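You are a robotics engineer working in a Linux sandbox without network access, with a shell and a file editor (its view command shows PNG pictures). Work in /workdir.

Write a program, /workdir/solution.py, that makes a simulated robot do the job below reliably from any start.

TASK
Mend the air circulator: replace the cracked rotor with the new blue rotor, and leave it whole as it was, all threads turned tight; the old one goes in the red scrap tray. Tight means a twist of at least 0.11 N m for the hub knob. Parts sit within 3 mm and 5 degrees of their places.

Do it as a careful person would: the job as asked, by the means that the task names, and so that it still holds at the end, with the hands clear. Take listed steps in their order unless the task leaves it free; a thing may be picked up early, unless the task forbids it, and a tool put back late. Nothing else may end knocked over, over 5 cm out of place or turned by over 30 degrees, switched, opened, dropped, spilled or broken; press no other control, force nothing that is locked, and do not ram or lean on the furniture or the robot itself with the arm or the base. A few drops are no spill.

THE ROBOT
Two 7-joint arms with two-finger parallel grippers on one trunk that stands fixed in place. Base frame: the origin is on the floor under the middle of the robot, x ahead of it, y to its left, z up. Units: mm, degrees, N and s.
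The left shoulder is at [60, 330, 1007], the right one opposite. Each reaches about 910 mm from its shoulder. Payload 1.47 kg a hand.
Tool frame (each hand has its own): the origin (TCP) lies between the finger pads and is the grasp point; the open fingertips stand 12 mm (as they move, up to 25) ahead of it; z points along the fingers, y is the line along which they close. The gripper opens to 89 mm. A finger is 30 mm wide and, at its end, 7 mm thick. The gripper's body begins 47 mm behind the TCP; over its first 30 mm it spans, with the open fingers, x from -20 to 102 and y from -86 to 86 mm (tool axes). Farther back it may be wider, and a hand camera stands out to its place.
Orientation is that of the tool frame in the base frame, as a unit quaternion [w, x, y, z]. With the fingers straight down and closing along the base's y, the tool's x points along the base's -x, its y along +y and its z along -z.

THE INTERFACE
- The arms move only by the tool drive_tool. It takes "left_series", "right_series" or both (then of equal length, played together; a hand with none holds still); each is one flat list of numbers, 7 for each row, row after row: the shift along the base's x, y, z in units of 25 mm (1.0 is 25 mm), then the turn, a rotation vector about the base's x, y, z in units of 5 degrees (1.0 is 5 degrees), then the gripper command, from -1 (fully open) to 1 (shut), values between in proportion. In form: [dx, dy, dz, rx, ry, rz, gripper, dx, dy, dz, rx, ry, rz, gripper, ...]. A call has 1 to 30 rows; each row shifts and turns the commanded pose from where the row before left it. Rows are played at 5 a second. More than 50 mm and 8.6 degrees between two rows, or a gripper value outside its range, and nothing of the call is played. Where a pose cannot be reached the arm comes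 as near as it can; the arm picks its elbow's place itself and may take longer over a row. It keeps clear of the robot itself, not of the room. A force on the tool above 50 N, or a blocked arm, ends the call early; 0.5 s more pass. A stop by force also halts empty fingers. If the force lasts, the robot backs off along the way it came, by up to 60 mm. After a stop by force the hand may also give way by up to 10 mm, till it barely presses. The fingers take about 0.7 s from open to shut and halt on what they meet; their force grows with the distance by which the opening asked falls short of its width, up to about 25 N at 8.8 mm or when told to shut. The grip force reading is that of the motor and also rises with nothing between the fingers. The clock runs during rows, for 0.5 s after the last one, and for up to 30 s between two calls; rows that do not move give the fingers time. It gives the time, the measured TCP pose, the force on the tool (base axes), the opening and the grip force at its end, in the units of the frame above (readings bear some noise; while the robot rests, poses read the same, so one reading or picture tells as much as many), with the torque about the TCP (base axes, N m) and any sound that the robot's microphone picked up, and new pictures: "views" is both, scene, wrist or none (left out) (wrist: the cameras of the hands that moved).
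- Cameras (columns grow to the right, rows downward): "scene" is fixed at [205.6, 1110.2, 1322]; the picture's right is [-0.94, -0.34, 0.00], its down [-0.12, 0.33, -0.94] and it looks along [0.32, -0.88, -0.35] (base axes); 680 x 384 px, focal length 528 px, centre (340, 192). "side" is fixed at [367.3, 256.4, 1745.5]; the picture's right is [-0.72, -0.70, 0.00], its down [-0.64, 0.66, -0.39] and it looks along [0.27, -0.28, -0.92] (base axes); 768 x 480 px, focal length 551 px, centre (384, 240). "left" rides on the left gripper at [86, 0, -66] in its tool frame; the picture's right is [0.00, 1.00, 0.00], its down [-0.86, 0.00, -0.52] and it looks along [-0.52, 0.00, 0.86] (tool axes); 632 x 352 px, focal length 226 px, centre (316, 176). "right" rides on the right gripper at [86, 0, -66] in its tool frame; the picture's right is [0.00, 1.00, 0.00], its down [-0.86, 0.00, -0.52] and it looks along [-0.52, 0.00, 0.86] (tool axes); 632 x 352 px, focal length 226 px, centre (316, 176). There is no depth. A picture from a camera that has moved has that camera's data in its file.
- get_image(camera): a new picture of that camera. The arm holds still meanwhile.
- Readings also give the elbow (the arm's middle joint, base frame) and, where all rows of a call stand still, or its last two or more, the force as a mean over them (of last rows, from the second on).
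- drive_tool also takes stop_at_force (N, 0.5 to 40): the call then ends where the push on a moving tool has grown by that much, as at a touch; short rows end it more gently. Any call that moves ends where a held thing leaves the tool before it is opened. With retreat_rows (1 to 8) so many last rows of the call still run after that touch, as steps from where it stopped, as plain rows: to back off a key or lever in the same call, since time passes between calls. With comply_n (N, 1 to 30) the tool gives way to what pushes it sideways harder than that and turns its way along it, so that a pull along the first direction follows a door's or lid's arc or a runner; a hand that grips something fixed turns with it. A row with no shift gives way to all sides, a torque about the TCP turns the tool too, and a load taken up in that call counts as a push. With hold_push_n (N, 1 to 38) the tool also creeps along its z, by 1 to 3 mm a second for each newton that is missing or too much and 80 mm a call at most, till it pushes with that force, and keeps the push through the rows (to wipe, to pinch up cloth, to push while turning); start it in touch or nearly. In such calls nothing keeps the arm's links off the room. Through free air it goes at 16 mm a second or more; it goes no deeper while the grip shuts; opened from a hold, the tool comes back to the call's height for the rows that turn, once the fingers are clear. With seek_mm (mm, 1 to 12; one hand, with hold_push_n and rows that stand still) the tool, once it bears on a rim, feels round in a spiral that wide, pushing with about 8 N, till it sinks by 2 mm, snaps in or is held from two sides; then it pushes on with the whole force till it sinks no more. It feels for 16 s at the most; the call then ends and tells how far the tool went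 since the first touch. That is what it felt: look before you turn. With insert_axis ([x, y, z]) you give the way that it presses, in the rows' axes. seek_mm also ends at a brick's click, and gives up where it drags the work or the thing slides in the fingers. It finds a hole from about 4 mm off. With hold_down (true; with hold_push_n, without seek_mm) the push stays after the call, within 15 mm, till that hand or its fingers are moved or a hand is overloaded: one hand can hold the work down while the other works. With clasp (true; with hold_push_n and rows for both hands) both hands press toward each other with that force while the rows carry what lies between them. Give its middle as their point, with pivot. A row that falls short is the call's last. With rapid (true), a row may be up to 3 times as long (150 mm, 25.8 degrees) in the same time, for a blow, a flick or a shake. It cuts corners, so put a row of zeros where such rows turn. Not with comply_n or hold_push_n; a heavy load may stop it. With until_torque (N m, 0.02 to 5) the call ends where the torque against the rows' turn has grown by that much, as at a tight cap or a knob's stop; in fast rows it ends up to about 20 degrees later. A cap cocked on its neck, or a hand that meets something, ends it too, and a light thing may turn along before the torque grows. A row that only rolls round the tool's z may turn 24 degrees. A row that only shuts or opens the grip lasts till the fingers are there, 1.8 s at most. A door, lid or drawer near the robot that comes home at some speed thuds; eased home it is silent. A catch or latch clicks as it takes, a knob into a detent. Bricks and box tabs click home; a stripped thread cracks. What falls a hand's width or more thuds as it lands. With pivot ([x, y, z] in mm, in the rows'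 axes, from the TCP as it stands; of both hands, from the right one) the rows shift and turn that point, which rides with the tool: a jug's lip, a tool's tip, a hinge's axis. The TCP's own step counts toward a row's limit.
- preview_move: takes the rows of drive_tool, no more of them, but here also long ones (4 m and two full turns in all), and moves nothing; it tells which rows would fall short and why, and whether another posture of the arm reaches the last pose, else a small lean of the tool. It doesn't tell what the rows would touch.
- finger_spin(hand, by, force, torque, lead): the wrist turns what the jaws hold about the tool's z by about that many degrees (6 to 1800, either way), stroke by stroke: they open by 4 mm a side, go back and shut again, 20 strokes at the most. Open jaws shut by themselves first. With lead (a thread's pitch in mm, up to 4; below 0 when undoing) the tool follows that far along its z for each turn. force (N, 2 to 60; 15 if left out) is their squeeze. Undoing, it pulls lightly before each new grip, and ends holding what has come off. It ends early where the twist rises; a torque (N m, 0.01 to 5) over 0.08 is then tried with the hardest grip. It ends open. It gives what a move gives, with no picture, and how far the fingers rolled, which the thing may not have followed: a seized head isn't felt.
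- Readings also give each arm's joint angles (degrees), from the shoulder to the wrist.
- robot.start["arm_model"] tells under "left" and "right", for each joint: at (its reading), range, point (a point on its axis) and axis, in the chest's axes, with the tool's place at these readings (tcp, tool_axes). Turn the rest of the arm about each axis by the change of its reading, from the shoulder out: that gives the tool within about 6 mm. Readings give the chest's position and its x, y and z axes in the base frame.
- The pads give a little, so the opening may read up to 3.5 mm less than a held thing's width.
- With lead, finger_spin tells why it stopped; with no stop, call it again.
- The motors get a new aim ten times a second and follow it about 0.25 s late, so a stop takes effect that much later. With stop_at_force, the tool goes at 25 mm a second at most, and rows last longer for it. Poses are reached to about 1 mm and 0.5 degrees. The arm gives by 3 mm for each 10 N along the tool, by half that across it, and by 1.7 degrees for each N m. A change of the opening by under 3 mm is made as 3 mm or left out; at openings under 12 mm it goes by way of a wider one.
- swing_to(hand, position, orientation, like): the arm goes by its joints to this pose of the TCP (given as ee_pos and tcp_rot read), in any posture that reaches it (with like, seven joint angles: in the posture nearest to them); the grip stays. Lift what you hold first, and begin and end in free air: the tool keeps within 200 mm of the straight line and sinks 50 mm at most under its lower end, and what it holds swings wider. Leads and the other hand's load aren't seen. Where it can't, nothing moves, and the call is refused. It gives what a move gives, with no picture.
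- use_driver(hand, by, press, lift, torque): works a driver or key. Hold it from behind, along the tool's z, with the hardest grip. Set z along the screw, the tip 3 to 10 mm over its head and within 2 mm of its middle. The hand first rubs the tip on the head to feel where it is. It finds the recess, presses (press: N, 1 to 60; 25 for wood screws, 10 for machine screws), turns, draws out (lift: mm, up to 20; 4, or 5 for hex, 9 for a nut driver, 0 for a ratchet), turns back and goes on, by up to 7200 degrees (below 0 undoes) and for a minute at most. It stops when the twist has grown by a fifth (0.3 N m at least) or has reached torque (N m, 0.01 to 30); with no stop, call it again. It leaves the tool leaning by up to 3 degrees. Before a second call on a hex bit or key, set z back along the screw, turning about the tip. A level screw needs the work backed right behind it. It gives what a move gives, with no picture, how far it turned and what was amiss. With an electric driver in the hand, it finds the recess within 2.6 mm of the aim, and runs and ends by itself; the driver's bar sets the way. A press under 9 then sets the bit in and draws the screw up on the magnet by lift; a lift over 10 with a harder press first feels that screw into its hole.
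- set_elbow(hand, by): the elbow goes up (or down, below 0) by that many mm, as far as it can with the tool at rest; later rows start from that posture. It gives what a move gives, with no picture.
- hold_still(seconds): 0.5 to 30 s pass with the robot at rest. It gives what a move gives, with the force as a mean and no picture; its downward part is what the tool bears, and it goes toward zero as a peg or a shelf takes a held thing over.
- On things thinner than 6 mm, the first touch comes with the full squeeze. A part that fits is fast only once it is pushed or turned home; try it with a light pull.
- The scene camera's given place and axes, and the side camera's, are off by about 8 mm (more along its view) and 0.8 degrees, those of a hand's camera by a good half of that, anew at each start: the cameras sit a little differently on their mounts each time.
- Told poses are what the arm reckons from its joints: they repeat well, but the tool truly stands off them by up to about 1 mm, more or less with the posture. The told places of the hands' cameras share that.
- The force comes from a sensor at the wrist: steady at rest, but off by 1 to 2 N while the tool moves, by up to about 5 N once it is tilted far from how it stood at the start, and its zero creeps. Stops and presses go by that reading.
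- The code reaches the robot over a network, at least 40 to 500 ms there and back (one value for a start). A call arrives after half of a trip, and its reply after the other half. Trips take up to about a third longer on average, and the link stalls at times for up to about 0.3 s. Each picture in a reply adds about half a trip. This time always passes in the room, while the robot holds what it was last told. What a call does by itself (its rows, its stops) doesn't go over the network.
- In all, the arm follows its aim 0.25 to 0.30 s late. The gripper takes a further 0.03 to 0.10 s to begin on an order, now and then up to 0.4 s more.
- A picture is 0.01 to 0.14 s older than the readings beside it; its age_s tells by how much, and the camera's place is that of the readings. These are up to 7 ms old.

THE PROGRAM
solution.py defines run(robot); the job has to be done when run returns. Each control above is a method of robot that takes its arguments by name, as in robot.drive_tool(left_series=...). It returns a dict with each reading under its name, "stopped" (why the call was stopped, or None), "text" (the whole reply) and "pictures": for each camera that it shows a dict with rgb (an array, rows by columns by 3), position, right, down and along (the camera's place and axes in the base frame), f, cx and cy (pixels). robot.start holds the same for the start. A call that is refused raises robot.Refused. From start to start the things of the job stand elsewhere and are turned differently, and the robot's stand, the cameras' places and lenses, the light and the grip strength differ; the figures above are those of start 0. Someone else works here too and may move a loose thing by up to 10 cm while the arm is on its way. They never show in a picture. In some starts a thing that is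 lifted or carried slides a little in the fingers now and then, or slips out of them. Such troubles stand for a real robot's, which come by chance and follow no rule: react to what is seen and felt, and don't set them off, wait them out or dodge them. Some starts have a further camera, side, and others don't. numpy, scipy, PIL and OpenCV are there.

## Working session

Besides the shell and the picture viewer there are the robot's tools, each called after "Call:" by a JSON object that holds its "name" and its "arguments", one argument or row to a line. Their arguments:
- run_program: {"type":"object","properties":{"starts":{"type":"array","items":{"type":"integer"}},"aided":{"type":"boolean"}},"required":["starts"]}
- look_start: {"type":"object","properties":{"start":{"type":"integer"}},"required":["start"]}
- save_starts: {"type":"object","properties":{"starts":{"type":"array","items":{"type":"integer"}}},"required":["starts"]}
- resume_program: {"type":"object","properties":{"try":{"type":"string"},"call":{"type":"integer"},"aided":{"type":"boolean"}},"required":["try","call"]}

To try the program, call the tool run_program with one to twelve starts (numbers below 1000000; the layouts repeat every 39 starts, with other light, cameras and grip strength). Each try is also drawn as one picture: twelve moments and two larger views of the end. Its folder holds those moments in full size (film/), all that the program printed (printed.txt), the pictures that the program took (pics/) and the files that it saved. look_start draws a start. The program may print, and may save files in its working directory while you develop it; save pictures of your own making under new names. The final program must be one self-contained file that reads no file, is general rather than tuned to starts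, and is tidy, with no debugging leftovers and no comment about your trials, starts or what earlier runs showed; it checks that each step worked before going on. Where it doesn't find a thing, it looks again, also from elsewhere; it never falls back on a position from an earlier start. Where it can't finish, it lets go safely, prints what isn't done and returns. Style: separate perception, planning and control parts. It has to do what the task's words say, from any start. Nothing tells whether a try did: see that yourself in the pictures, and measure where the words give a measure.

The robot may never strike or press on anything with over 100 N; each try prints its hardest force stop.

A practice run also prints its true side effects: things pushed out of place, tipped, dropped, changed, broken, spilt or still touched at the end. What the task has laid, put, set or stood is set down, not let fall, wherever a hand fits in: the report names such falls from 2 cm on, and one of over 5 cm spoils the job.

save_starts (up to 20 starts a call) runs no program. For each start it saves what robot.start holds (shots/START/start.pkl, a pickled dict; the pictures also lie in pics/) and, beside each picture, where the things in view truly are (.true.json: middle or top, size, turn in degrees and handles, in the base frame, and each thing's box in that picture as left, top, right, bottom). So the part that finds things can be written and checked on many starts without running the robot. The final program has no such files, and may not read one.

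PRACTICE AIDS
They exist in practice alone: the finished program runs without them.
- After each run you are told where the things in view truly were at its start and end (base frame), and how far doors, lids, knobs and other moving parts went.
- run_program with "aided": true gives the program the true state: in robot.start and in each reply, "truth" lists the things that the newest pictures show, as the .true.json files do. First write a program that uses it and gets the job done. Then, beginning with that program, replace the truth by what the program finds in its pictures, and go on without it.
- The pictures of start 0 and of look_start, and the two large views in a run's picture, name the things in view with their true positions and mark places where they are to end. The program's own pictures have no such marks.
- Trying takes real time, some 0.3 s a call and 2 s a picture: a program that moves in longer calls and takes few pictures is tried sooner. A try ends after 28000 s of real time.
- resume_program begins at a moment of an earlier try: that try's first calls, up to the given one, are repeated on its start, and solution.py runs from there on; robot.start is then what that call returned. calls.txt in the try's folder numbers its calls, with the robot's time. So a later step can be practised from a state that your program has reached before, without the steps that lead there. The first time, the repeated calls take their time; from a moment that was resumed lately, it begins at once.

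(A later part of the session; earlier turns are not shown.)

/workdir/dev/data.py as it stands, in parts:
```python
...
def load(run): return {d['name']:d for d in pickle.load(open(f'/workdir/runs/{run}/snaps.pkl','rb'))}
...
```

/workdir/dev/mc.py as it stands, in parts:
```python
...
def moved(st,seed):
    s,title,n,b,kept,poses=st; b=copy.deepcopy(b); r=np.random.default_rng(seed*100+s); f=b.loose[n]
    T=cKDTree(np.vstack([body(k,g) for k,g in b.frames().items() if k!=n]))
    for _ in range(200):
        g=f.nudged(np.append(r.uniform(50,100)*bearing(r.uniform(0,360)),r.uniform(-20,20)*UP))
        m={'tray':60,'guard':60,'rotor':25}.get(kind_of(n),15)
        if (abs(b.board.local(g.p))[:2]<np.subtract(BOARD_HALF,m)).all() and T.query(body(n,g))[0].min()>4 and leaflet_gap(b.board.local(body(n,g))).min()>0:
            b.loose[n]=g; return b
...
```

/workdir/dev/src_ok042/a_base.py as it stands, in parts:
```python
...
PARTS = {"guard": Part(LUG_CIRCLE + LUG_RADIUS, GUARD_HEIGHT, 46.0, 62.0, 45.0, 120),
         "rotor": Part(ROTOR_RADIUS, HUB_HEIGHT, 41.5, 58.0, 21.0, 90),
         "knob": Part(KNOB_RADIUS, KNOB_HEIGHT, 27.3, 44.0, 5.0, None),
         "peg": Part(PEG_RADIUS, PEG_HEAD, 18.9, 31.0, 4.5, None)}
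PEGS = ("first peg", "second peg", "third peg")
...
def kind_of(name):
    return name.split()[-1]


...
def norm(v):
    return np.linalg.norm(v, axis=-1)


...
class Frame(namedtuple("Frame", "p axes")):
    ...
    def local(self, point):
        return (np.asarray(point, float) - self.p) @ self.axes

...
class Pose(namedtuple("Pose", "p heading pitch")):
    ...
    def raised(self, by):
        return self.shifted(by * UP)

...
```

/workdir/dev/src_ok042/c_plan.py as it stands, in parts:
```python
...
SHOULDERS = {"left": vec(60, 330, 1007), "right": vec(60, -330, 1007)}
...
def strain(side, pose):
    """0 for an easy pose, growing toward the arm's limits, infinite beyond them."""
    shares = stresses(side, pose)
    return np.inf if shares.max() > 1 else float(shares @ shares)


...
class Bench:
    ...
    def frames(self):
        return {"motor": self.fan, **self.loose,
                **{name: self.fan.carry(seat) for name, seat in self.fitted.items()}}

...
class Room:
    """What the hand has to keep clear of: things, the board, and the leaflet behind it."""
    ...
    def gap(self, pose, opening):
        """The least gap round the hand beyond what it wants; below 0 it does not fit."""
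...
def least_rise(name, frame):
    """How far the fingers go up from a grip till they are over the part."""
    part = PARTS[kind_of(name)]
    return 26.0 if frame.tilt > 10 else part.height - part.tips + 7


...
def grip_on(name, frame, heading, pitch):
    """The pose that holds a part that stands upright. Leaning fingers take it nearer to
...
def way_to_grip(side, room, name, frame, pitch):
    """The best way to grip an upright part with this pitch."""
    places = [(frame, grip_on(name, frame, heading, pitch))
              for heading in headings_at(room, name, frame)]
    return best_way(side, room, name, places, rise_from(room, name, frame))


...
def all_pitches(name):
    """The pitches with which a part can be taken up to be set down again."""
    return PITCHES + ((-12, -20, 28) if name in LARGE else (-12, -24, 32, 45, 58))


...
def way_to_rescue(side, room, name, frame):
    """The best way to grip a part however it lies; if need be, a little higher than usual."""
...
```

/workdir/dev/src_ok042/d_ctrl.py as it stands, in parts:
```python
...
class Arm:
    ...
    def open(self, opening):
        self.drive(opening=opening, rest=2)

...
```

```bash
cd /workdir/dev; export OMP_NUM_THREADS=1 OPENBLAS_NUM_THREADS=1; cat > mc2.py <<'E'
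from mc import *
def feasible(b,n,without=None):
    room=Room(b.board,[(k,f) for k,f in b.frames().items() if k not in (n,without)]); f=b.frames()[n]
    if n in PEGS: return way_to_rescue('right',room,n,f).cost<np.inf
    return any(way_to_grip(s,room,n,f,p).cost<np.inf for p in all_pitches(n) for s in ('right','left'))
def grippable(b,n):
    room=b.room(n); f=b.frames()[n]; op=PARTS[kind_of(n)].opening
    for p in all_pitches(n):
        for h in range(0,360,15):
            g=grip_on(n,f,h,p)
            if any(strain(s,g)<np.inf for s in SHOULDERS) and room.gap(g,op)>=0 and room.gap(g.raised(least_rise(n,f)),op)>=0: return True
def t(a):
    st,seed=a; s,title,n=st[:3]; b=moved(st,seed)
    if b is None or n=='tray': return None
    if feasible(b,n): return n,'ok',''
    f=b.frames()[n]; info=f"{s} {seed} {f.p[:2].round()} b{b.board.local(f.p)[:2].round()} fan {norm((f.p-b.fan.p)[:2]):.0f}"
    for k in b.loose:
        if k!=n and kind_of(k) in PARTS and norm(b.loose[k].p-f.p)<260 and feasible(b,n,k): return n,'neighbour '+kind_of(k)+(' slide' if grippable(b,n) else ''),info
    return n,('slide' if grippable(b,n) else 'stuck'),info
if __name__=='__main__':
    from multiprocessing import Pool
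    import collections
    S=pickle.load(open('states.pkl','rb')); C=collections.Counter(); I=[]
    for r in Pool(2).imap(t,[(st,k) for st in S for k in range(10)]):
        if r: C[r[0] if r[0] not in PEGS else 'peg',r[1]]+=1; I.append(r)
    for k in sorted(C): builtins.print(k,C[k])
    for r in I:
        if r[1]=='stuck': builtins.print(r[0],r[2])
E
time timeout 570 python mc2.py > mc2.out; head -75 mc2.out
```

```text
('guard', 'neighbour peg slide') 3
('guard', 'ok') 359
('guard', 'slide') 12
('knob', 'neighbour guard') 3
('knob', 'neighbour guard slide') 1
('knob', 'neighbour peg') 1
('knob', 'neighbour rotor') 3
('knob', 'ok') 377
('knob', 'stuck') 5
('new rotor', 'ok') 390
('old rotor', 'ok') 187
('old rotor', 'stuck') 3
('peg', 'neighbour rotor slide') 1
('peg', 'ok') 57
('peg', 'slide') 2
old rotor 2 4 [789. -27.] b[89. 33.] fan 183
old rotor 2 6 [794. -22.] b[94. 38.] fan 190
knob 4 1 [ 667. -230.] b[  29. -150.] fan 101
knob 7 8 [ 407. -125.] b[ 26. -89.] fan 81
knob 13 6 [ 704. -188.] b[  72. -151.] fan 115
knob 19 2 [677. -77.] b[ 45. -30.] fan 105
old rotor 31 2 [799. -37.] b[99. 23.] fan 159
knob 33 3 [ 577. -324.] b[-118. -222.] fan 173
real	2m35.654s
user	5m5.356s
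sys	0m0.519s
```

```bash
cd /workdir && diff -r dev/src dev/src_ok042 && echo same; wc -l dev/src/*.py; cat dev/build.sh; cat dev/src/a_base.py
```

```text
same
   232 dev/src/a_base.py
   549 dev/src/b_see.py
   654 dev/src/c_plan.py
   173 dev/src/d_ctrl.py
   496 dev/src/e_skill.py
   413 dev/src/f_job.py
  2517 total
cd /workdir; cat dev/src/[a-z]_*.py "$@" > solution.py
"""Mend the air circulator: swap its cracked rotor for the new blue one.

The pegs are parked in the wooden sockets, guard and knob on the job board. The
cracked rotor goes to the scrap tray, and everything is put together again.
All places come from the pictures of the hand cameras.

Parts of this file: dimensions, geometry, perception, planning, control, the job.
Units are mm, degrees, N and s; places are in the robot's base frame.
"""
import itertools
from collections import namedtuple

import cv2
import numpy as np
from scipy import ndimage
from scipy.optimize import least_squares, linear_sum_assignment
from scipy.spatial import cKDTree
from scipy.spatial.transform import Rotation

# ======================================================================================
# Dimensions of the parts. Heights on the circulator count from the top of the board.
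# ======================================================================================

BOARD_HALF = (165.0, 430.0)
TRAY_HALF, TRAY_FLOOR, TRAY_HEIGHT = 90.0, 4.0, 32.0
SOCKET_RADIUS, SOCKET_HEIGHT, SOCKET_SPACING = 11.0, 15.0, 50.0
PEG_RADIUS, PEG_HEAD, PEG_SHANK, SHANK_RADIUS, PEG_CATCH = 9.3, 18.0, 14.5, 2.6, 4.0
KNOB_RADIUS, KNOB_HEIGHT, THREAD_PITCH = 13.5, 22.0, 1.5
HUB_RADIUS, HUB_HEIGHT, BORE_RADIUS, ROTOR_RADIUS = 21.0, 30.0, 4.1, 72.0
RIM_RADIUS, RIM_WIDTH, RIM_HEIGHT = 90.0, 8.0, 5.5
LUG_CIRCLE, LUG_RADIUS = 104.0, 12.0
BOSS_RADIUS, BOSS_FOOT, GUARD_HEIGHT = 22.9, 40.8, 55.8
ROTOR_SEAT, GUARD_SEAT, PEG_SEAT = 90.0, 108.0, 113.5
KNOB_SEAT, THREAD_START, SHAFT_TOP = 120.0, 129.0, 131.0

# How a part is held: its width between the pads, the opening to come with, and how high
# over its foot the fingertips go. `period` is the turn after which it looks the same.
Part = namedtuple("Part", "radius height width opening tips period")
PARTS = {"guard": Part(LUG_CIRCLE + LUG_RADIUS, GUARD_HEIGHT, 46.0, 62.0, 45.0, 120),
         "rotor": Part(ROTOR_RADIUS, HUB_HEIGHT, 41.5, 58.0, 21.0, 90),
         "knob": Part(KNOB_RADIUS, KNOB_HEIGHT, 27.3, 44.0, 5.0, None),
         "peg": Part(PEG_RADIUS, PEG_HEAD, 18.9, 31.0, 4.5, None)}
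PEGS = ("first peg", "second peg", "third peg")
LARGE = ("guard", "old rotor", "new rotor")


def kind_of(name):
    return name.split()[-1]


class Trouble(Exception):
    """A step did not work out; it may be tried again."""


class Slipped(Trouble):
    """The held thing has left the fingers."""


# ======================================================================================
# Geometry
# ======================================================================================

ORIGIN, UP = np.zeros(3), np.array([0.0, 0.0, 1.0])


def vec(*numbers):
    return np.array(numbers, float)


def norm(v):
    return np.linalg.norm(v, axis=-1)


def bearing(angle):
    """The level unit vector at this angle from the base's x."""
    return vec(np.cos(np.radians(angle)), np.sin(np.radians(angle)), 0.0)


def angle_of(v):
    return float(np.degrees(np.arctan2(v[1], v[0])))


def wrap(angle, about=0.0, period=360.0):
    return about + (angle - about + period / 2) % period - period / 2


def rotation(vector):
    return Rotation.from_rotvec(np.radians(vector)).as_matrix()


def rotation_vector(matrix):
    return np.degrees(Rotation.from_matrix(matrix).as_rotvec())


def turned(angle):
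    return rotation(angle * UP)


def ring(centre, radius, count):
    a = np.arange(count) * 2 * np.pi / count
    return centre + radius * np.stack([np.cos(a), np.sin(a), 0 * a], axis=1)


class Frame(namedtuple("Frame", "p axes")):
    """A place with its axes. That of a part lies in the middle of its foot, z up."""

    @property
    def yaw(self):
        return angle_of(self.axes[:2, 0] + self.axes[:2, 1] @ [[0, -1], [1, 0]])

    @property
    def tilt(self):
        return float(np.degrees(np.arccos(np.clip(self.axes[2, 2], -1, 1))))

    def point(self, local):
        return self.p + np.asarray(local, float) @ self.axes.T

    def local(self, point):
        return (np.asarray(point, float) - self.p) @ self.axes

    def carry(self, local):
        """The frame that stands at `local` in this one."""
        return Frame(self.point(local.p), self.axes @ local.axes)

    def relate(self, other):
        """Where `other` stands in this frame."""
        return Frame(self.local(other.p), self.axes.T @ other.axes)

    def nudged(self, change, about=None):
        """Shifted by change[:3] and turned by change[3:], along and about the axes of the
        frame `about`, or else the base's axes at its own origin."""
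        about = about or Frame(self.p, np.eye(3))
        return about.carry(Frame(change[:3], rotation(change[3:]))).carry(about.relate(self))


def upright(p, yaw=0.0):
    return Frame(np.asarray(p, float), turned(yaw))


class Pose(namedtuple("Pose", "p heading pitch")):
    """A tool pose with a level closing line. The camera stands out toward `heading`,
    and the fingers lean that way by `pitch`."""

    @classmethod
    def nearest(cls, frame):
        heading = angle_of(frame.axes[:, 1]) + 90
        z = frame.axes[:, 2]
        return cls(frame.p, heading, angle_of([-z[2], z @ bearing(heading)]))

    @property
    def axes(self):
        ahead, pitch = bearing(self.heading), np.radians(self.pitch)
        x = np.cos(pitch) * ahead + np.sin(pitch) * UP
        z = np.sin(pitch) * ahead - np.cos(pitch) * UP
        return np.stack([x, vec(ahead[1], -ahead[0], 0), z], axis=1)

    @property
    def frame(self):
        return Frame(self.p, self.axes)

    def shifted(self, by):
        return self._replace(p=self.p + by)

    def raised(self, by):
        return self.shifted(by * UP)

    def backed(self, by):
        return self.shifted(-by * self.axes[:, 2])

    def at_height(self, z):
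        return self.raised(z - self.p[2])

    def toward(self, other, share):
        return Pose(*(a + (b - a) * share for a, b in zip(self, other)))


def tipped(p, heading, tilt):
    """The frame of a part that is tipped by `tilt`, its foot toward `heading`."""
    return Frame(p, Pose(p, heading, tilt).axes * [1, -1, -1])


def lying(name, point, heading):
    """The frame of a part that lies on its side on the board at `point`."""
    return tipped(point + PARTS[kind_of(name)].radius * UP, heading, 90.0)


def overturned(frame, height):
    """The frame that a piece of this height would have in the same place the other way up."""
    return Frame(frame.point(height * UP), frame.axes * [1, -1, -1])


def recounted(name, frame, yaw):
    """The frame of a part that looks just the same, with its turn counted nearest to `yaw`."""
    return frame.carry(upright(ORIGIN, wrap(frame.yaw, yaw, PARTS[kind_of(name)].period or 1) - frame.yaw))


def foot_heading(frame):
    return angle_of(-frame.axes[:, 2])


LUGS = [LUG_CIRCLE * bearing(120 * k) for k in range(3)]
OPEN, CAMERA_AT, CAMERA_LEAN = 89.0, vec(86, 0, -66), 31.0
PINCH = Frame(vec(0, 0, 18), np.eye(3))   # where the pads hold a part, in the tool frame
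CORNERS = np.array(list(itertools.product((False, True), repeat=3)))


def fingertip(opening):
    """How far the fingertips stand ahead of the TCP."""
    return float(np.sqrt(55.0 ** 2 - (opening / 2 - 9.0) ** 2) - 30.0)


def hand_boxes(opening):
    """The hand as boxes in tool axes: low corners, high corners, and the gap each wants.
    The fingers and their links come first."""
    half, tip = opening / 2, fingertip(opening)
    boxes = []
    for wide, outer, back, front, gap in ((15, half + 7, tip - 8, tip, 1.2),
                                          (15, half + 14, tip - 42, tip - 8, 1.2),
                                          (13, half + 22, -47, tip - 42, 4),
                                          (13, half + 36, -47, tip - 51, 4),
                                          (8, 53 + 0.84 * half, -80, tip - 62, 5)):
        boxes.append((-wide, half, back, wide, outer, front, gap))
        boxes.append((-wide, -outer, back, wide, -half, front, gap))
    boxes += [(-23, -52, -80, 31, 52, -47, 7), (-37, -52, -300, 37, 52, -80, 8),
              (-56, -19, -122, -30, 19, -77, 7), (37, -10, -130, 80, 10, -85, 8),
              (75, -22, -100, 103, 22, -62, 8), (75, -22, -100, 112, 22, -76, 8)]
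    boxes = np.array(boxes, float)
    return boxes[:, :3], boxes[:, 3:6], boxes[:, 6]


def box_corners(low, high):
    return np.where(CORNERS, high[:, None], low[:, None])
```

```bash
cd /workdir && cat dev/src/c_plan.py
```

```text
# ======================================================================================
# Planning: reach
# ======================================================================================

SHOULDERS = {"left": vec(60, 330, 1007), "right": vec(60, -330, 1007)}
OTHER = {"left": "right", "right": "left"}
UPPER_ARM, FOREARM, FOREARM_BEND, WRIST_BACK, WRIST_ASIDE = 297.7, 351.2, 12.7, 247.0, 76.0
Posture = namedtuple("Posture", "stretch bend roll")


def posture(side, pose):
    """With the elbow up: the span from shoulder to wrist, and the wrist's bend and roll."""
    x, y, z = pose.axes.T
    to_hub = pose.p - WRIST_BACK * z - SHOULDERS[side]
    forearm = to_hub / norm(to_hub)
    for _ in range(5):
        aside = forearm - (forearm @ z) * z
        aside /= norm(aside) + 1e-9
        span = to_hub - WRIST_ASIDE * aside
        stretch = norm(span)
        along = span / stretch
        over = UP - along[2] * along
        cosine = (FOREARM ** 2 + stretch ** 2 - UPPER_ARM ** 2) / (2 * FOREARM * stretch)
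        dip = np.arccos(np.clip(cosine, -1, 1)) + np.radians(FOREARM_BEND)
        forearm = np.cos(dip) * along - np.sin(dip) * over / (norm(over) + 1e-9)
    bend = np.degrees(np.arccos(np.clip(forearm @ z, -1, 1)))
    if aside[:2] @ to_hub[:2] < 0 and bend < 90:
        bend = -bend
    return Posture(stretch, bend, angle_of([aside @ x, -aside @ y]))


def stresses(side, pose):
    """How near a pose is to each of the arm's limits: 0 where it is far, 1 at the limit."""
    stretch, bend, roll = posture(side, pose)
    ends = np.array([pose.p, pose.p - WRIST_BACK * pose.axes[:, 2]])
    to_other = norm((ends - SHOULDERS[OTHER[side]])[:, :2]).min()
    return np.maximum(vec((stretch - 590) / 54, (300 - stretch) / 110, (45 - bend) / 30,
                          (bend - 115) / 35, (abs(roll) - 125) / 45, (300 - to_other) / 55), 0)


def strain(side, pose):
    """0 for an easy pose, growing toward the arm's limits, infinite beyond them."""
    shares = stresses(side, pose)
    return np.inf if shares.max() > 1 else float(shares @ shares)


def outward(side, point):
    return angle_of(point - SHOULDERS[side])


def nearest_side(sides, point):
    return min(sides, key=lambda side: norm(point - SHOULDERS[side]))


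def unwound(side, pose):
    """The same pose, with its heading counted the way the wrist can turn to it."""
    ahead = outward(side, pose.p - WRIST_BACK * pose.axes[:, 2])
    return pose._replace(heading=wrap(pose.heading, ahead - posture(side, pose).roll))


# ======================================================================================
# Planning: where things are, and room for the hand
# ======================================================================================

def shell(centre, profile, spacing=5.0):
    """Points on a round thing, from the (radius, height) pairs of its outline."""
    return np.vstack([ring(centre + z * UP, r, max(6, int(2 * np.pi * r / spacing)))
                      for r, z in profile])


def box_shell(half, heights, spacing=8.0):
    edge = np.arange(-half, half, spacing)
    side = np.array([(x, -half, z) for x in edge for z in heights])
    return np.vstack([side @ turned(90 * k).T for k in range(4)])


def lug_shells(heights):
    return [shell(lug, [(LUG_RADIUS, z) for z in heights] + [(6, heights[-1])], 3.0)
            for lug in LUGS]


SHELLS = {
    "motor": np.vstack([box_shell(62, [12], 4.0), shell(ORIGIN, [(4, SHAFT_TOP)]),
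                        shell(ORIGIN, [(52, 25), (52, 45), (40, 60), (58, 76), (75, 81), (80, 91)], 8.0),
                        shell(ORIGIN, [(RIM_RADIUS, 101), (RIM_RADIUS, GUARD_SEAT)])]
                       + lug_shells([96, GUARD_SEAT])),
    "guard": np.vstack([shell(ORIGIN, [(RIM_RADIUS, RIM_HEIGHT), (84, 14), (82, 22), (80, 29),
                                       (70, 33), (55, 37), (40, 41), (BOSS_RADIUS, GUARD_HEIGHT),
                                       (10, GUARD_HEIGHT)])] + lug_shells([RIM_HEIGHT])),
    "rotor": shell(ORIGIN, [(ROTOR_RADIUS, 4), (ROTOR_RADIUS, 18), (55, 18), (38, 18),
                            (HUB_RADIUS, HUB_HEIGHT), (8, HUB_HEIGHT)], 7.0),
    "knob": shell(ORIGIN, [(KNOB_RADIUS, 0), (KNOB_RADIUS, 11), (KNOB_RADIUS, KNOB_HEIGHT),
                           (5, KNOB_HEIGHT)]),
    "peg": shell(ORIGIN, [(SHANK_RADIUS, -PEG_SHANK), (PEG_RADIUS, 0), (PEG_RADIUS, 9),
                          (PEG_RADIUS, PEG_HEAD)], 4.0),
    "socket": shell(ORIGIN, [(SOCKET_RADIUS, 7), (SOCKET_RADIUS, SOCKET_HEIGHT)], 3.0),
    "tray": box_shell(TRAY_HALF, [16, TRAY_HEIGHT]),
}

# Where the parts sit on the circulator. The first lug is the one along its x.
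SEATS = {"rotor": upright(ROTOR_SEAT * UP), "knob": upright(KNOB_SEAT * UP),
         "guard": upright(GUARD_SEAT * UP)}
LUG_SEATS = {peg: upright(lug + PEG_SEAT * UP, angle_of(lug)) for peg, lug in zip(PEGS, LUGS)}


def leaflet_gap(points):
    """How far points in the board's frame are in front of the leaflet that leans behind it."""
    return (BOARD_HALF[0] + 25 - points[..., 0]) * 0.9 + points[..., 2] * 0.42


class Bench:
    """Where everything is: parts fitted to the circulator, and things on the board."""

    def __init__(self, board, fan):
        self.board, self.fan = board, fan
        self.fitted = {"old rotor": SEATS["rotor"], "knob": SEATS["knob"], "guard": SEATS["guard"],
                       **LUG_SEATS}
        self.loose = {}
        self.slack = set()    # fitted parts that are not fast yet
        self.astray = set()   # things that may not be where they should be
        self.awry = set()     # parts that have fallen, and are yet to be put down properly

    def frames(self):
        return {"motor": self.fan, **self.loose,
                **{name: self.fan.carry(seat) for name, seat in self.fitted.items()}}

    def on_board(self, frame):
        """The frame stood upright on the board."""
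        return upright(vec(*frame.p[:2], self.board.p[2]), frame.yaw)

    def level(self, height):
        """Bring the board and all that stands on it to this height."""
        self.board = self.board._replace(p=vec(*self.board.p[:2], height))
        self.fan = self.on_board(self.fan)
        self.loose = {name: self.on_board(frame) for name, frame in self.loose.items()}

    def put_sockets(self, row):
        for name, step in (("right socket", -1), ("middle socket", 0), ("left socket", 1)):
            self.loose[name] = self.on_board(row.carry(upright(vec(0, SOCKET_SPACING * step, 0))))

    def remove(self, name):
        self.fitted.pop(name, None)
        self.loose.pop(name, None)
        self.slack.discard(name)
        self.awry.discard(name)

    def settle(self, name, frame):
        """Note where a part was found to lie. It is awry, unless it is still fitted, or is a
        peg in a socket or flat on the board."""
        if name in self.fitted and frame.tilt < 10 and norm(frame.p - self.frames()[name].p) < 4:
            return
        self.remove(name)
        sockets = [seat for seat in self.empty(self.sockets()) if norm(seat.p - frame.p) < 6]
        flat = lying(name, self.on_board(frame).p, foot_heading(frame))
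        if name in PEGS and sockets:
            self.loose[name] = sockets[0]
        elif name in PEGS and 70 < frame.tilt < 125 and norm(frame.p - flat.p) < 4:
            self.loose[name] = flat
        else:
            self.loose[name] = frame
            self.awry.add(name)

    def room(self, without=None, reserved=()):
        things = [(name, frame) for name, frame in self.frames().items() if name != without]
        return Room(self.board, things + list(reserved))

    def empty(self, seats, but=None):
        """Those of these seats that have no peg in them, but maybe the one named."""
        pegs = [frame.p for name, frame in self.frames().items() if name in PEGS and name != but]
        return [seat for seat in seats if all(norm(seat.p - peg) > 8 for peg in pegs)]

    def vacant(self, name, points):
        """At which of these points the core of this thing can be, as the others are."""
        vacant = leaflet_gap(self.board.local(points)) > -20
        for other, frame in self.frames().items():
            kind = kind_of(other)
            if other != name and kind in PARTS:
                vacant &= norm(points - frame.point(core_of(other))) > PARTS[kind].width / 2 + 3
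            if other != name and kind != "rotor":
                gaps, _ = cKDTree(SHELLS[kind]).query(frame.local(points))
                vacant &= gaps > (11 if name == "knob" else 7)
        return vacant

    def in_tray(self, name):
        frame = self.loose.get(name)
        return bool(frame) and abs(self.tray_floor().local(frame.point(core_of(name)))).max() < 25

    def lugs(self):
        return [self.fan.carry(seat) for seat in LUG_SEATS.values()]

    def tray_floor(self):
        return self.loose["tray"].carry(upright(TRAY_FLOOR * UP))

    def sockets(self):
        return [upright(frame.p + SOCKET_HEIGHT * UP) for name, frame in self.loose.items()
                if kind_of(name) == "socket"]


class Room:
    """What the hand has to keep clear of: things, the board, and the leaflet behind it."""

    def __init__(self, board, things):
        self.board = board
        self.points = np.vstack([frame.point(SHELLS[kind_of(name)]) for name, frame in things])
        self.top = self.points[:, 2].max()

    def gap(self, pose, opening):
        """The least gap round the hand beyond what it wants; below 0 it does not fit."""
        low, high, wanted = hand_boxes(opening)
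        axes = pose.axes
        corners = pose.p + box_corners(low, high) @ axes.T
        corners = self.board.local(corners)
        gap = (np.minimum(corners[..., 2], leaflet_gap(corners)).min(axis=1) - wanted).min()
        local = (self.points - pose.p) @ axes
        local = local[((local > low.min(0) - 30) & (local < high.max(0) + 30)).all(axis=1)]
        if len(local):
            outside = np.maximum(np.maximum(low[:, None] - local, local - high[:, None]), 0)
            gap = min(gap, (norm(outside).min(axis=1) - wanted).min())
        return min(gap, 25.0)

    def gap_round(self, foot, radius, height=np.inf):
        """The least gap round an upright cylinder."""
        offset = self.points - foot
        aside = np.maximum(norm(offset[:, :2]) - radius, 0)
        over = np.maximum(np.maximum(-offset[:, 2], offset[:, 2] - height), 0)
        return np.hypot(aside, over).min()

    def heights_at(self, foot, radius):
        """How high over `foot` the things are that come this near to the plumb line there."""
        offset = self.points - foot
        return offset[norm(offset[:, :2]) < radius, 2]

    def cruising_height(self, depth=0.0):
        """How high the TCP passes over everything with a load that hangs this deep."""
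        return self.top + 18 + max(depth, 32.0)


# ======================================================================================
# Planning: grips, and the ways to and from them
# ======================================================================================

class Way(namedtuple("Way", "cost grip free aside high")):
    """The poses that lead out from a grip: straight up till free, aside, and on high."""

    def shifted(self, by):
        return Way(self.cost, *(pose.shifted(by) for pose in self[1:]))


NO_WAY = Way(np.inf, None, None, None, None)
PITCHES = (0, 8, 14, 20)
PEG_PITCHES = np.array([0, -10, 10, -17, 15, 20, -24, -30, -36, -42])
LYING_PITCH = 60.0
MEETING = vec(460, 0, 1050)   # where one hand passes a part to the other


def cheapest(ways):
    return min(ways, key=lambda way: way.cost, default=NO_WAY)


def bounds(name, frame):
    """The foot, radius and height of an upright cylinder round a part."""
    points = frame.point(SHELLS[kind_of(name)])
    middle = frame.point(PARTS[kind_of(name)].height / 2 * UP)
    low = min(points[:, 2].min(), frame.p[2])
    return vec(*middle[:2], low), norm((points - middle)[:, :2]).max(), points[:, 2].max() - low


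def exits(room, grip, foot, radius, height):
    """The shifts by which a freed part may go on: up and backward along the hand, or out
    from under what hangs over it."""
    back = -np.sign(grip.pitch or -1) * bearing(grip.heading)
    shifts = [far * back + up * UP for far, up in ((0, 30), (25, 45), (45, 35), (65, 25))]
    if room.heights_at(foot, radius + 12).max(initial=0) > height + 15:
        tall = room.points[room.points[:, 2] > foot[2] + height + 15].mean(axis=0)
        away = bearing(angle_of(foot - tall))
        shifts += [far * way + 3 * UP for far in (35, 60, 90) for way in (away, back)]
    return shifts


def way_out(side, room, name, frame, grip, rise, limit=np.inf):
    """The best way out for a hand that holds, at `grip`, a part that is at `frame`."""
    grip, opening = unwound(side, grip), PARTS[kind_of(name)].opening
    effort = strain(side, grip)
    if effort >= limit:
        return NO_WAY
    free = grip.raised(rise)
    snug = min(room.gap(grip.toward(free, share), opening)
               for share in np.linspace(0, 1, 2 + int(rise / 30)))
    if snug < 0:
        return NO_WAY
    foot, radius, height = bounds(name, frame)
    best = NO_WAY._replace(cost=limit)
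    for shift in exits(room, grip, foot, radius, height):
        aside = free.shifted(shift)
        high = aside.at_height(max(room.cruising_height(grip.p[2] - foot[2]), aside.p[2]))
        cost = max(effort, strain(side, aside), strain(side, high)) + norm(shift[:2]) / 100
        cost += max(0, 1 - snug / 2) ** 2
        if cost >= best.cost:
            continue
        path = [free.toward(aside, share) for share in (0.5, 1)]
        path += [aside.toward(high, share) for share in np.linspace(0, 1, 7)[1:-1]]
        gap = min(min(room.gap(pose, opening),
                      room.gap_round(foot + pose.p - grip.p, radius, height) - 5) for pose in path)
        cost += max(0, 1 - gap / 8) ** 2
        if gap >= 0 and cost < best.cost:
            best = Way(cost, grip, free, aside, high)
    return best if best.grip else NO_WAY


def best_way(side, room, name, places, rise):
    """The best way among (frame of the part, grip) pairs; an easy wrist counts a little."""
    best = NO_WAY
    for frame, grip in sorted(places, key=lambda place: abs(posture(side, place[1]).roll)):
        extra = abs(posture(side, grip).roll) / 900
        way = way_out(side, room, name, frame, grip, rise, best.cost - extra)
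        best = cheapest([best, way._replace(cost=way.cost + extra)])
    return best


def least_rise(name, frame):
    """How far the fingers go up from a grip till they are over the part."""
    part = PARTS[kind_of(name)]
    return 26.0 if frame.tilt > 10 else part.height - part.tips + 7


def rise_from(room, name, frame):
    """How far a part must go straight up till it is free of what is beside it."""
    foot, radius, height = bounds(name, frame)
    heights = room.heights_at(foot, radius + 5)
    return max(least_rise(name, frame), heights[heights < height + 15].max(initial=0) + 7)
< truncated lines 333-347 >
...f name == "guard":   # the camera between two lugs, so that it sees both
        return frame.yaw + vec(60, 180, 300)
    if name in PEGS and frame.p[2] > room.board.p[2] + ROTOR_SEAT:   # along the lug
        return frame.yaw + vec(0, -6, 6, 180, 174, 186)
    return np.arange(0.0, 360, 15)


def way_to_grip(side, room, name, frame, pitch):
    """The best way to grip an upright part with this pitch."""
    places = [(frame, grip_on(name, frame, heading, pitch))
              for heading in headings_at(room, name, frame)]
    return best_way(side, room, name, places, rise_from(room, name, frame))


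def holding(held, frame):
    """The pose in which a part that sits in the hand at `held` stands upright at `frame`."""
    axis = held.axes[:, 2]
    pose = Pose(ORIGIN, 0.0, angle_of([-axis[2], axis[0]]))
    pose = pose._replace(heading=frame.yaw - pose.frame.carry(held).yaw)
    return pose._replace(p=frame.p - pose.axes @ held.p)


def way_to_put(side, room, name, held, frame, period):
    """The best way to put a held part at `frame`, turned by any multiple of `period`;
    without a period, by any angle."""
    if period:
        yaws = frame.yaw + np.arange(0, 360, period)
    else:
        yaws = headings_at(room, name, frame) - holding(held, upright(frame.p)).heading
    places = [(upright(frame.p, yaw), holding(held, upright(frame.p, yaw))) for yaw in yaws]
    return best_way(side, room, name, places, rise_from(room, name, frame))


def way_to_stand(side, room, name, held, spot):
    """The best way to stand a held part on a free spot. Only the guard's turn matters there."""
    return way_to_put(side, room, name, held, spot, 360 if name == "guard" else None)


# ======================================================================================
# Planning: who carries a part, and where it waits
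# ======================================================================================

Carry = namedtuple("Carry", "cost side pitch")
Route = namedtuple("Route", "cost peg grips seat direct")   # a peg's next move toward its lug
DETOUR = 2.6   # from this cost on, a part is better put down and taken anew on its way


def pitches_for(name):
    """The pitches with which a part can be fitted: the knob is spun about the tool's axis."""
    return (0,) if name == "knob" else PITCHES


def all_pitches(name):
    """The pitches with which a part can be taken up to be set down again."""
    return PITCHES + ((-12, -20, 28) if name in LARGE else (-12, -24, 32, 45, 58))


def plan_carry(room, name, source, target, sides, pitches=PITCHES):
    """The arm and pitch with which a part goes best from one place to another."""
    best = Carry(np.inf, None, None)
    for side, pitch in itertools.product(sides, pitches):
        cost = (pitch / 25) ** 2
        for frame in (target, source):
            if cost < best.cost:
                cost += way_to_grip(side, room, name, frame, pitch).cost
        if cost < best.cost:
            best = Carry(cost, side, pitch)
    return best


def free_spots(room, name, near, yaws):
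    """Frames on the board with room for a part, each with a cost: the nearer and the
    roomier, the lower."""
    discs, footing = [(ORIGIN, PARTS[kind_of(name)].radius)], (50.0, 50.0)
    roomy = 100 if name == "knob" else 45
    if name == "guard":
        discs = [(ORIGIN, RIM_RADIUS)] + [(lug, LUG_RADIUS) for lug in LUGS]
        footing = (RIM_RADIUS + 4, 65.0)
    half = np.subtract(BOARD_HALF, footing)
    spots = room.board.point(list(itertools.product(np.linspace(-half[0], half[0], 11),
                                                    np.linspace(-half[1], half[1], 49), [0])))
    plan, found = cKDTree(room.points[:, :2]), []
    for yaw in yaws:
        gaps = np.min([plan.query((spots + turned(yaw) @ middle)[:, :2])[0] - radius
                       for middle, radius in discs], axis=0)
        costs = norm(spots - near) / 400 + np.maximum(1 - gaps / roomy, 0) ** 2 + abs(yaw - yaws[0]) / 200
        found += [(cost, upright(spot, yaw)) for cost, spot in zip(costs[gaps > 10], spots[gaps > 10])]
    return sorted(found, key=lambda pair: pair[0])


def plan_spot(room, name, frame, sides, pitches=PITCHES, getting_there=lambda spot: 0.0):
    """A free spot for the part at `frame` to stand, from which each of these arms can take
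    it again; or None. `getting_there` tells what it costs to bring the part to a spot."""
    def effort(side, spot):
        raised = upright(spot.p + 80 * UP)
        return min(pitch / 30 + strain(side, grip_on(name, raised, outward(side, spot.p), pitch))
                   for pitch in pitches)

    yaws = frame.yaw + (vec(0, -30, 30, 60) if name == "guard" else vec(0))
    spots = [(cost + sum(effort(side, spot) for side in sides), spot)
             for cost, spot in free_spots(room, name, frame.p, yaws)[:600]]
    best, least = None, np.inf
    for cost, spot in sorted(spots, key=lambda pair: pair[0])[:60]:
        for side in sides:
            if cost + 0.2 < least:
                cost += plan_carry(room, name, spot, spot, [side], pitches).cost / 2
        if cost + 0.2 < least:
            cost += getting_there(spot)
        if cost + 0.2 < least:
            best, least = spot, cost
    return best


def peg_costs(side, room, peg, frame):
    """What it costs to hold an upright peg at `frame`, for each of the pitches."""
    return np.array([way_to_grip(side, room, peg, frame, pitch).cost + abs(pitch) / 120
                     for pitch in PEG_PITCHES])


def match_pegs(sources, targets):
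    """Share the targets out among the sources, both given by their peg costs. Gives the
    index pairs that can do without a detour, the hardest first."""
    if not targets:
        return []
    costs = (np.array(sources)[:, None] + np.array(targets)).min(axis=2)
    pairs = zip(*linear_sum_assignment(np.minimum(costs, DETOUR)))
    return sorted((pair for pair in pairs if costs[pair] < DETOUR), key=lambda pair: -costs[pair])


# ======================================================================================
# Planning: parts that lie on their sides, or awry
# ======================================================================================

def lying_grip(name, frame, heading, pitch):
    """The pose that holds a lying part, with the fingers just off the board."""
    part, pose = PARTS[kind_of(name)], Pose(frame.point(9.3 * UP), heading, pitch)
    tips = (2.2 + 15 * abs(np.sin(np.radians(pitch))) - part.radius) * UP
    return pose.shifted(tips).backed(fingertip(part.width))


def raising_grip(name, frame):
    """The grip on a lying part from behind, with which the hand can stand it up."""
    return lying_grip(name, frame, foot_heading(frame), LYING_PITCH)


def way_to_raise(side, room, name, frame):
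    return way_out(side, room, name, frame, raising_grip(name, frame), least_rise(name, frame))


def tilted_grips(name, frame, pitches):
    """The poses that hold a tilted part as if it stood upright, each with a cost."""
    base, headings = tipped(frame.p, foot_heading(frame), frame.tilt), (0, 180)
    if frame.tilt < 7:
        base, headings = upright(frame.p), range(0, 360, 15)
    grips = [(pitch, Pose.nearest(base.carry(grip_on(name, upright(ORIGIN), heading, pitch).frame)))
             for pitch in pitches for heading in headings]
    return [((pitch / 25) ** 2 + abs(grip.pitch) / 60, grip) for pitch, grip in grips]


def underside_grips(name, frame):
    """The poses that hold a large part that is upside down, each with a cost: the guard by
    its rim between the lugs, a rotor by the end of its hub where the blades leave room."""
    if name == "guard":
        width = RIM_WIDTH
        tips = [Pose((RIM_RADIUS - width / 2) * bearing(angle) - 12 * UP, angle + turn, pitch)
                for angle in range(0, 360, 10) if 25 < angle % 120 < 95
                for turn in (90, -90) for pitch in (0, 15)]
    else:
        width = PARTS["rotor"].width
        tips = [Pose((abs(pitch) / 12 - 6.5) * UP, heading, pitch)
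                for heading in range(-22, 338, 90) for pitch in (0, 6, -6, 12, -12)]
    grips = []
    for tip in tips:
        hold = overturned(frame, 0).carry(tip.backed(fingertip(width)).frame)
        if abs(hold.axes[2, 1]) < 0.18:   # the closing line is about level
            grips.append((10 * abs(hold.axes[2, 1]) + abs(tip.pitch) / 12, Pose.nearest(hold)))
    return grips


def rescue_grips(name, frame):
    """The poses that hold a part however it lies, each with a cost. A small part that is
    upside down is held so that the hand can lay it on its side."""
    if name in LARGE and frame.tilt > 90:
        return underside_grips(name, frame)
    if name in LARGE or frame.tilt < 55:
        return tilted_grips(name, frame, all_pitches(name))
    if frame.tilt > 130:
        return tilted_grips(name, overturned(frame, PARTS[kind_of(name)].height), [LYING_PITCH - 90])
    return [(0.0, raising_grip(name, frame))] + [
        (1.5 + abs(pitch) / 60, lying_grip(name, frame, foot_heading(frame) + turn, pitch))
        for turn in (0, 180) for pitch in (0, 15, -15, 30, -30, 45)]


def showing_pose(side, held):
    """The pose in which a hand shows the other one the top of a part that it holds upside down."""
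    axis = held.axes[:, 2]
    pose = Pose(ORIGIN, 90.0 if side == "right" else -90.0, 90 - angle_of([axis[2], axis[0]]))
    return pose._replace(p=MEETING - pose.axes @ held.p)


def facing_grip(name, frame):
    """The grip on the top of a part that the other hand shows."""
    base = tipped(frame.p, foot_heading(frame), frame.tilt)
    return Pose.nearest(base.carry(grip_on(name, upright(ORIGIN), 0, 0).frame))


def way_to_rescue(side, room, name, frame):
    """The best way to grip a part however it lies; if need be, a little higher than usual."""
    best, rise = NO_WAY, rise_from(room, name, frame)
    for higher, (cost, grip) in itertools.product((0, 3, 6), rescue_grips(name, frame)):
        cost += higher / 2
        way = way_out(side, room, name, frame, grip.raised(higher), rise, best.cost - cost)
        best = cheapest([best, way._replace(cost=way.cost + cost)])
    return best


def plan_bed(room, name, held, near, side):
    """A free spot where this arm can lay a held part and raise it again; or None."""
    best, least = None, 5.0
    for cost, spot in free_spots(room, name, near, [0])[:400:3]:
        for turn in (-110, -80, -50, 50, 80, 110) if cost < least - 0.3 else ():
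            bed = lying(name, spot.p, outward(side, spot.p) + turn)
            way = way_to_raise(side, room, name, bed)
            total = cost + way.cost
            if total < least:
                total += strain(side, way.high._replace(pitch=10))
                total += way_to_lay(side, room, name, held, bed).cost
            if total < least:
                best, least = bed, total
    return best


def way_to_lay(side, room, name, held, bed):
    """The way to lay a held part on its bed, as flat as the hand can tip it."""
    stand = holding(held, upright(ORIGIN)).pitch
    if abs(stand) > 44:   # it lies across the fingers already
        poses = [Pose(ORIGIN, foot_heading(bed) + 90 + 90 * np.sign(stand), stand - 90 * np.sign(stand))]
    else:
        poses = [Pose(ORIGIN, foot_heading(bed), min(stand + 90, LYING_PITCH))]
    places = []
    for pose in poses:
        frame = pose.frame.carry(held)
        fingers = pose.frame.point([(x, 0, fingertip(PARTS[kind_of(name)].width)) for x in (-15, 15)])
        low = min(frame.point(SHELLS[kind_of(name)])[:, 2].min(), fingers[:, 2].min() - 2)
        shift = vec(*(bed.p - frame.p)[:2], room.board.p[2] - low)
        places.append((frame._replace(p=frame.p + shift), pose.shifted(shift)))
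    return best_way(side, room, name, places, least_rise(name, bed))


# ======================================================================================
# Planning: travel, and where to look from
# ======================================================================================

def way_across(side, start, end, steady):
    """The poses between two high ones. The hand turns on the way or at one of the ends, as
    is easiest. If need be it passes nearer to the shoulder or, unless it has to keep its
    load `steady`, comes upright meanwhile."""
    def leanings(pose):
        pitches = () if steady or -1 < pose.pitch <= 40 else (10, 35) if pose.pitch > 0 else (10,)
        others = [unwound(side, pose._replace(pitch=pitch)) for pitch in pitches]
        return others + [pose] if pose.pitch > 40 else [pose] + others

    def vias(a, b):
        middle = a.toward(b, 0.5)
        inward = [middle.shifted(-by * bearing(outward(side, middle.p))) for by in (70, 140)]
        return [middle, b._replace(p=a.p), a._replace(p=b.p)] + inward

    def worst(path):
        path = [start, *path, end]
        return max(least, *(stresses(side, a.toward(b, share)).max()
                            for a, b in zip(path, path[1:]) for share in (0.2, 0.4, 0.6, 0.8, 1)))

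    end = unwound(side, end)
    least = max(0.8, stresses(side, start).max(), stresses(side, end).max())
    paths = ([a, via, b] for a in leanings(start) for b in leanings(end) for via in vias(a, b))
    return min(paths, key=worst)


PARKING = {"left": Pose(vec(380, 480, 1110), 0, 25), "right": Pose(vec(380, -450, 1110), 0, 25)}
ROUND_ABOUT = ((0, 28), (75, 10), (145, 5), (-75, 10), (-145, 5))   # turns and pitches


def view_pose(side, room, target, distance, turn, pitch):
    """A pose whose camera sees `target` from about this far, above the fingers in the
    picture. `turn` is the heading, counted from the way out from the shoulder."""
    ahead = outward(side, target)
    best, least = None, np.inf
    for back, nearer, less in itertools.product((0, 30, 60, 100), (0, 35, 70, 105, -40, -80),
                                                (1, 0.85, 0.7)):
        cost = back / 100 + abs(nearer) / 120 + (1 - less) * 2
        if cost >= least:
            continue
        pose = Pose(target, ahead + turn * less, pitch)
        sight = Pose(target, pose.heading, pitch - CAMERA_LEAN + 6).axes[:, 2]
        pose = pose.shifted(-(distance + back) * sight - pose.axes @ CAMERA_AT
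                            - nearer * bearing(ahead))
        cost += strain(side, pose)
        above = pose.at_height(max(pose.p[2], room.cruising_height()))
        if cost < least and strain(side, above) < np.inf and all(
                room.gap(pose.toward(above, share), OPEN) > 15 for share in (0, 0.33, 0.67)):
            best, least = unwound(side, pose), cost
    return best


def poses_round(side, room, target, distance):
    """Poses that see `target` from all round; none, if there are too few of them."""
    poses = list(filter(None, (view_pose(side, room, target, distance, *way) for way in ROUND_ABOUT)))
    return poses if len(poses) >= GOOD_VIEWS else []
```

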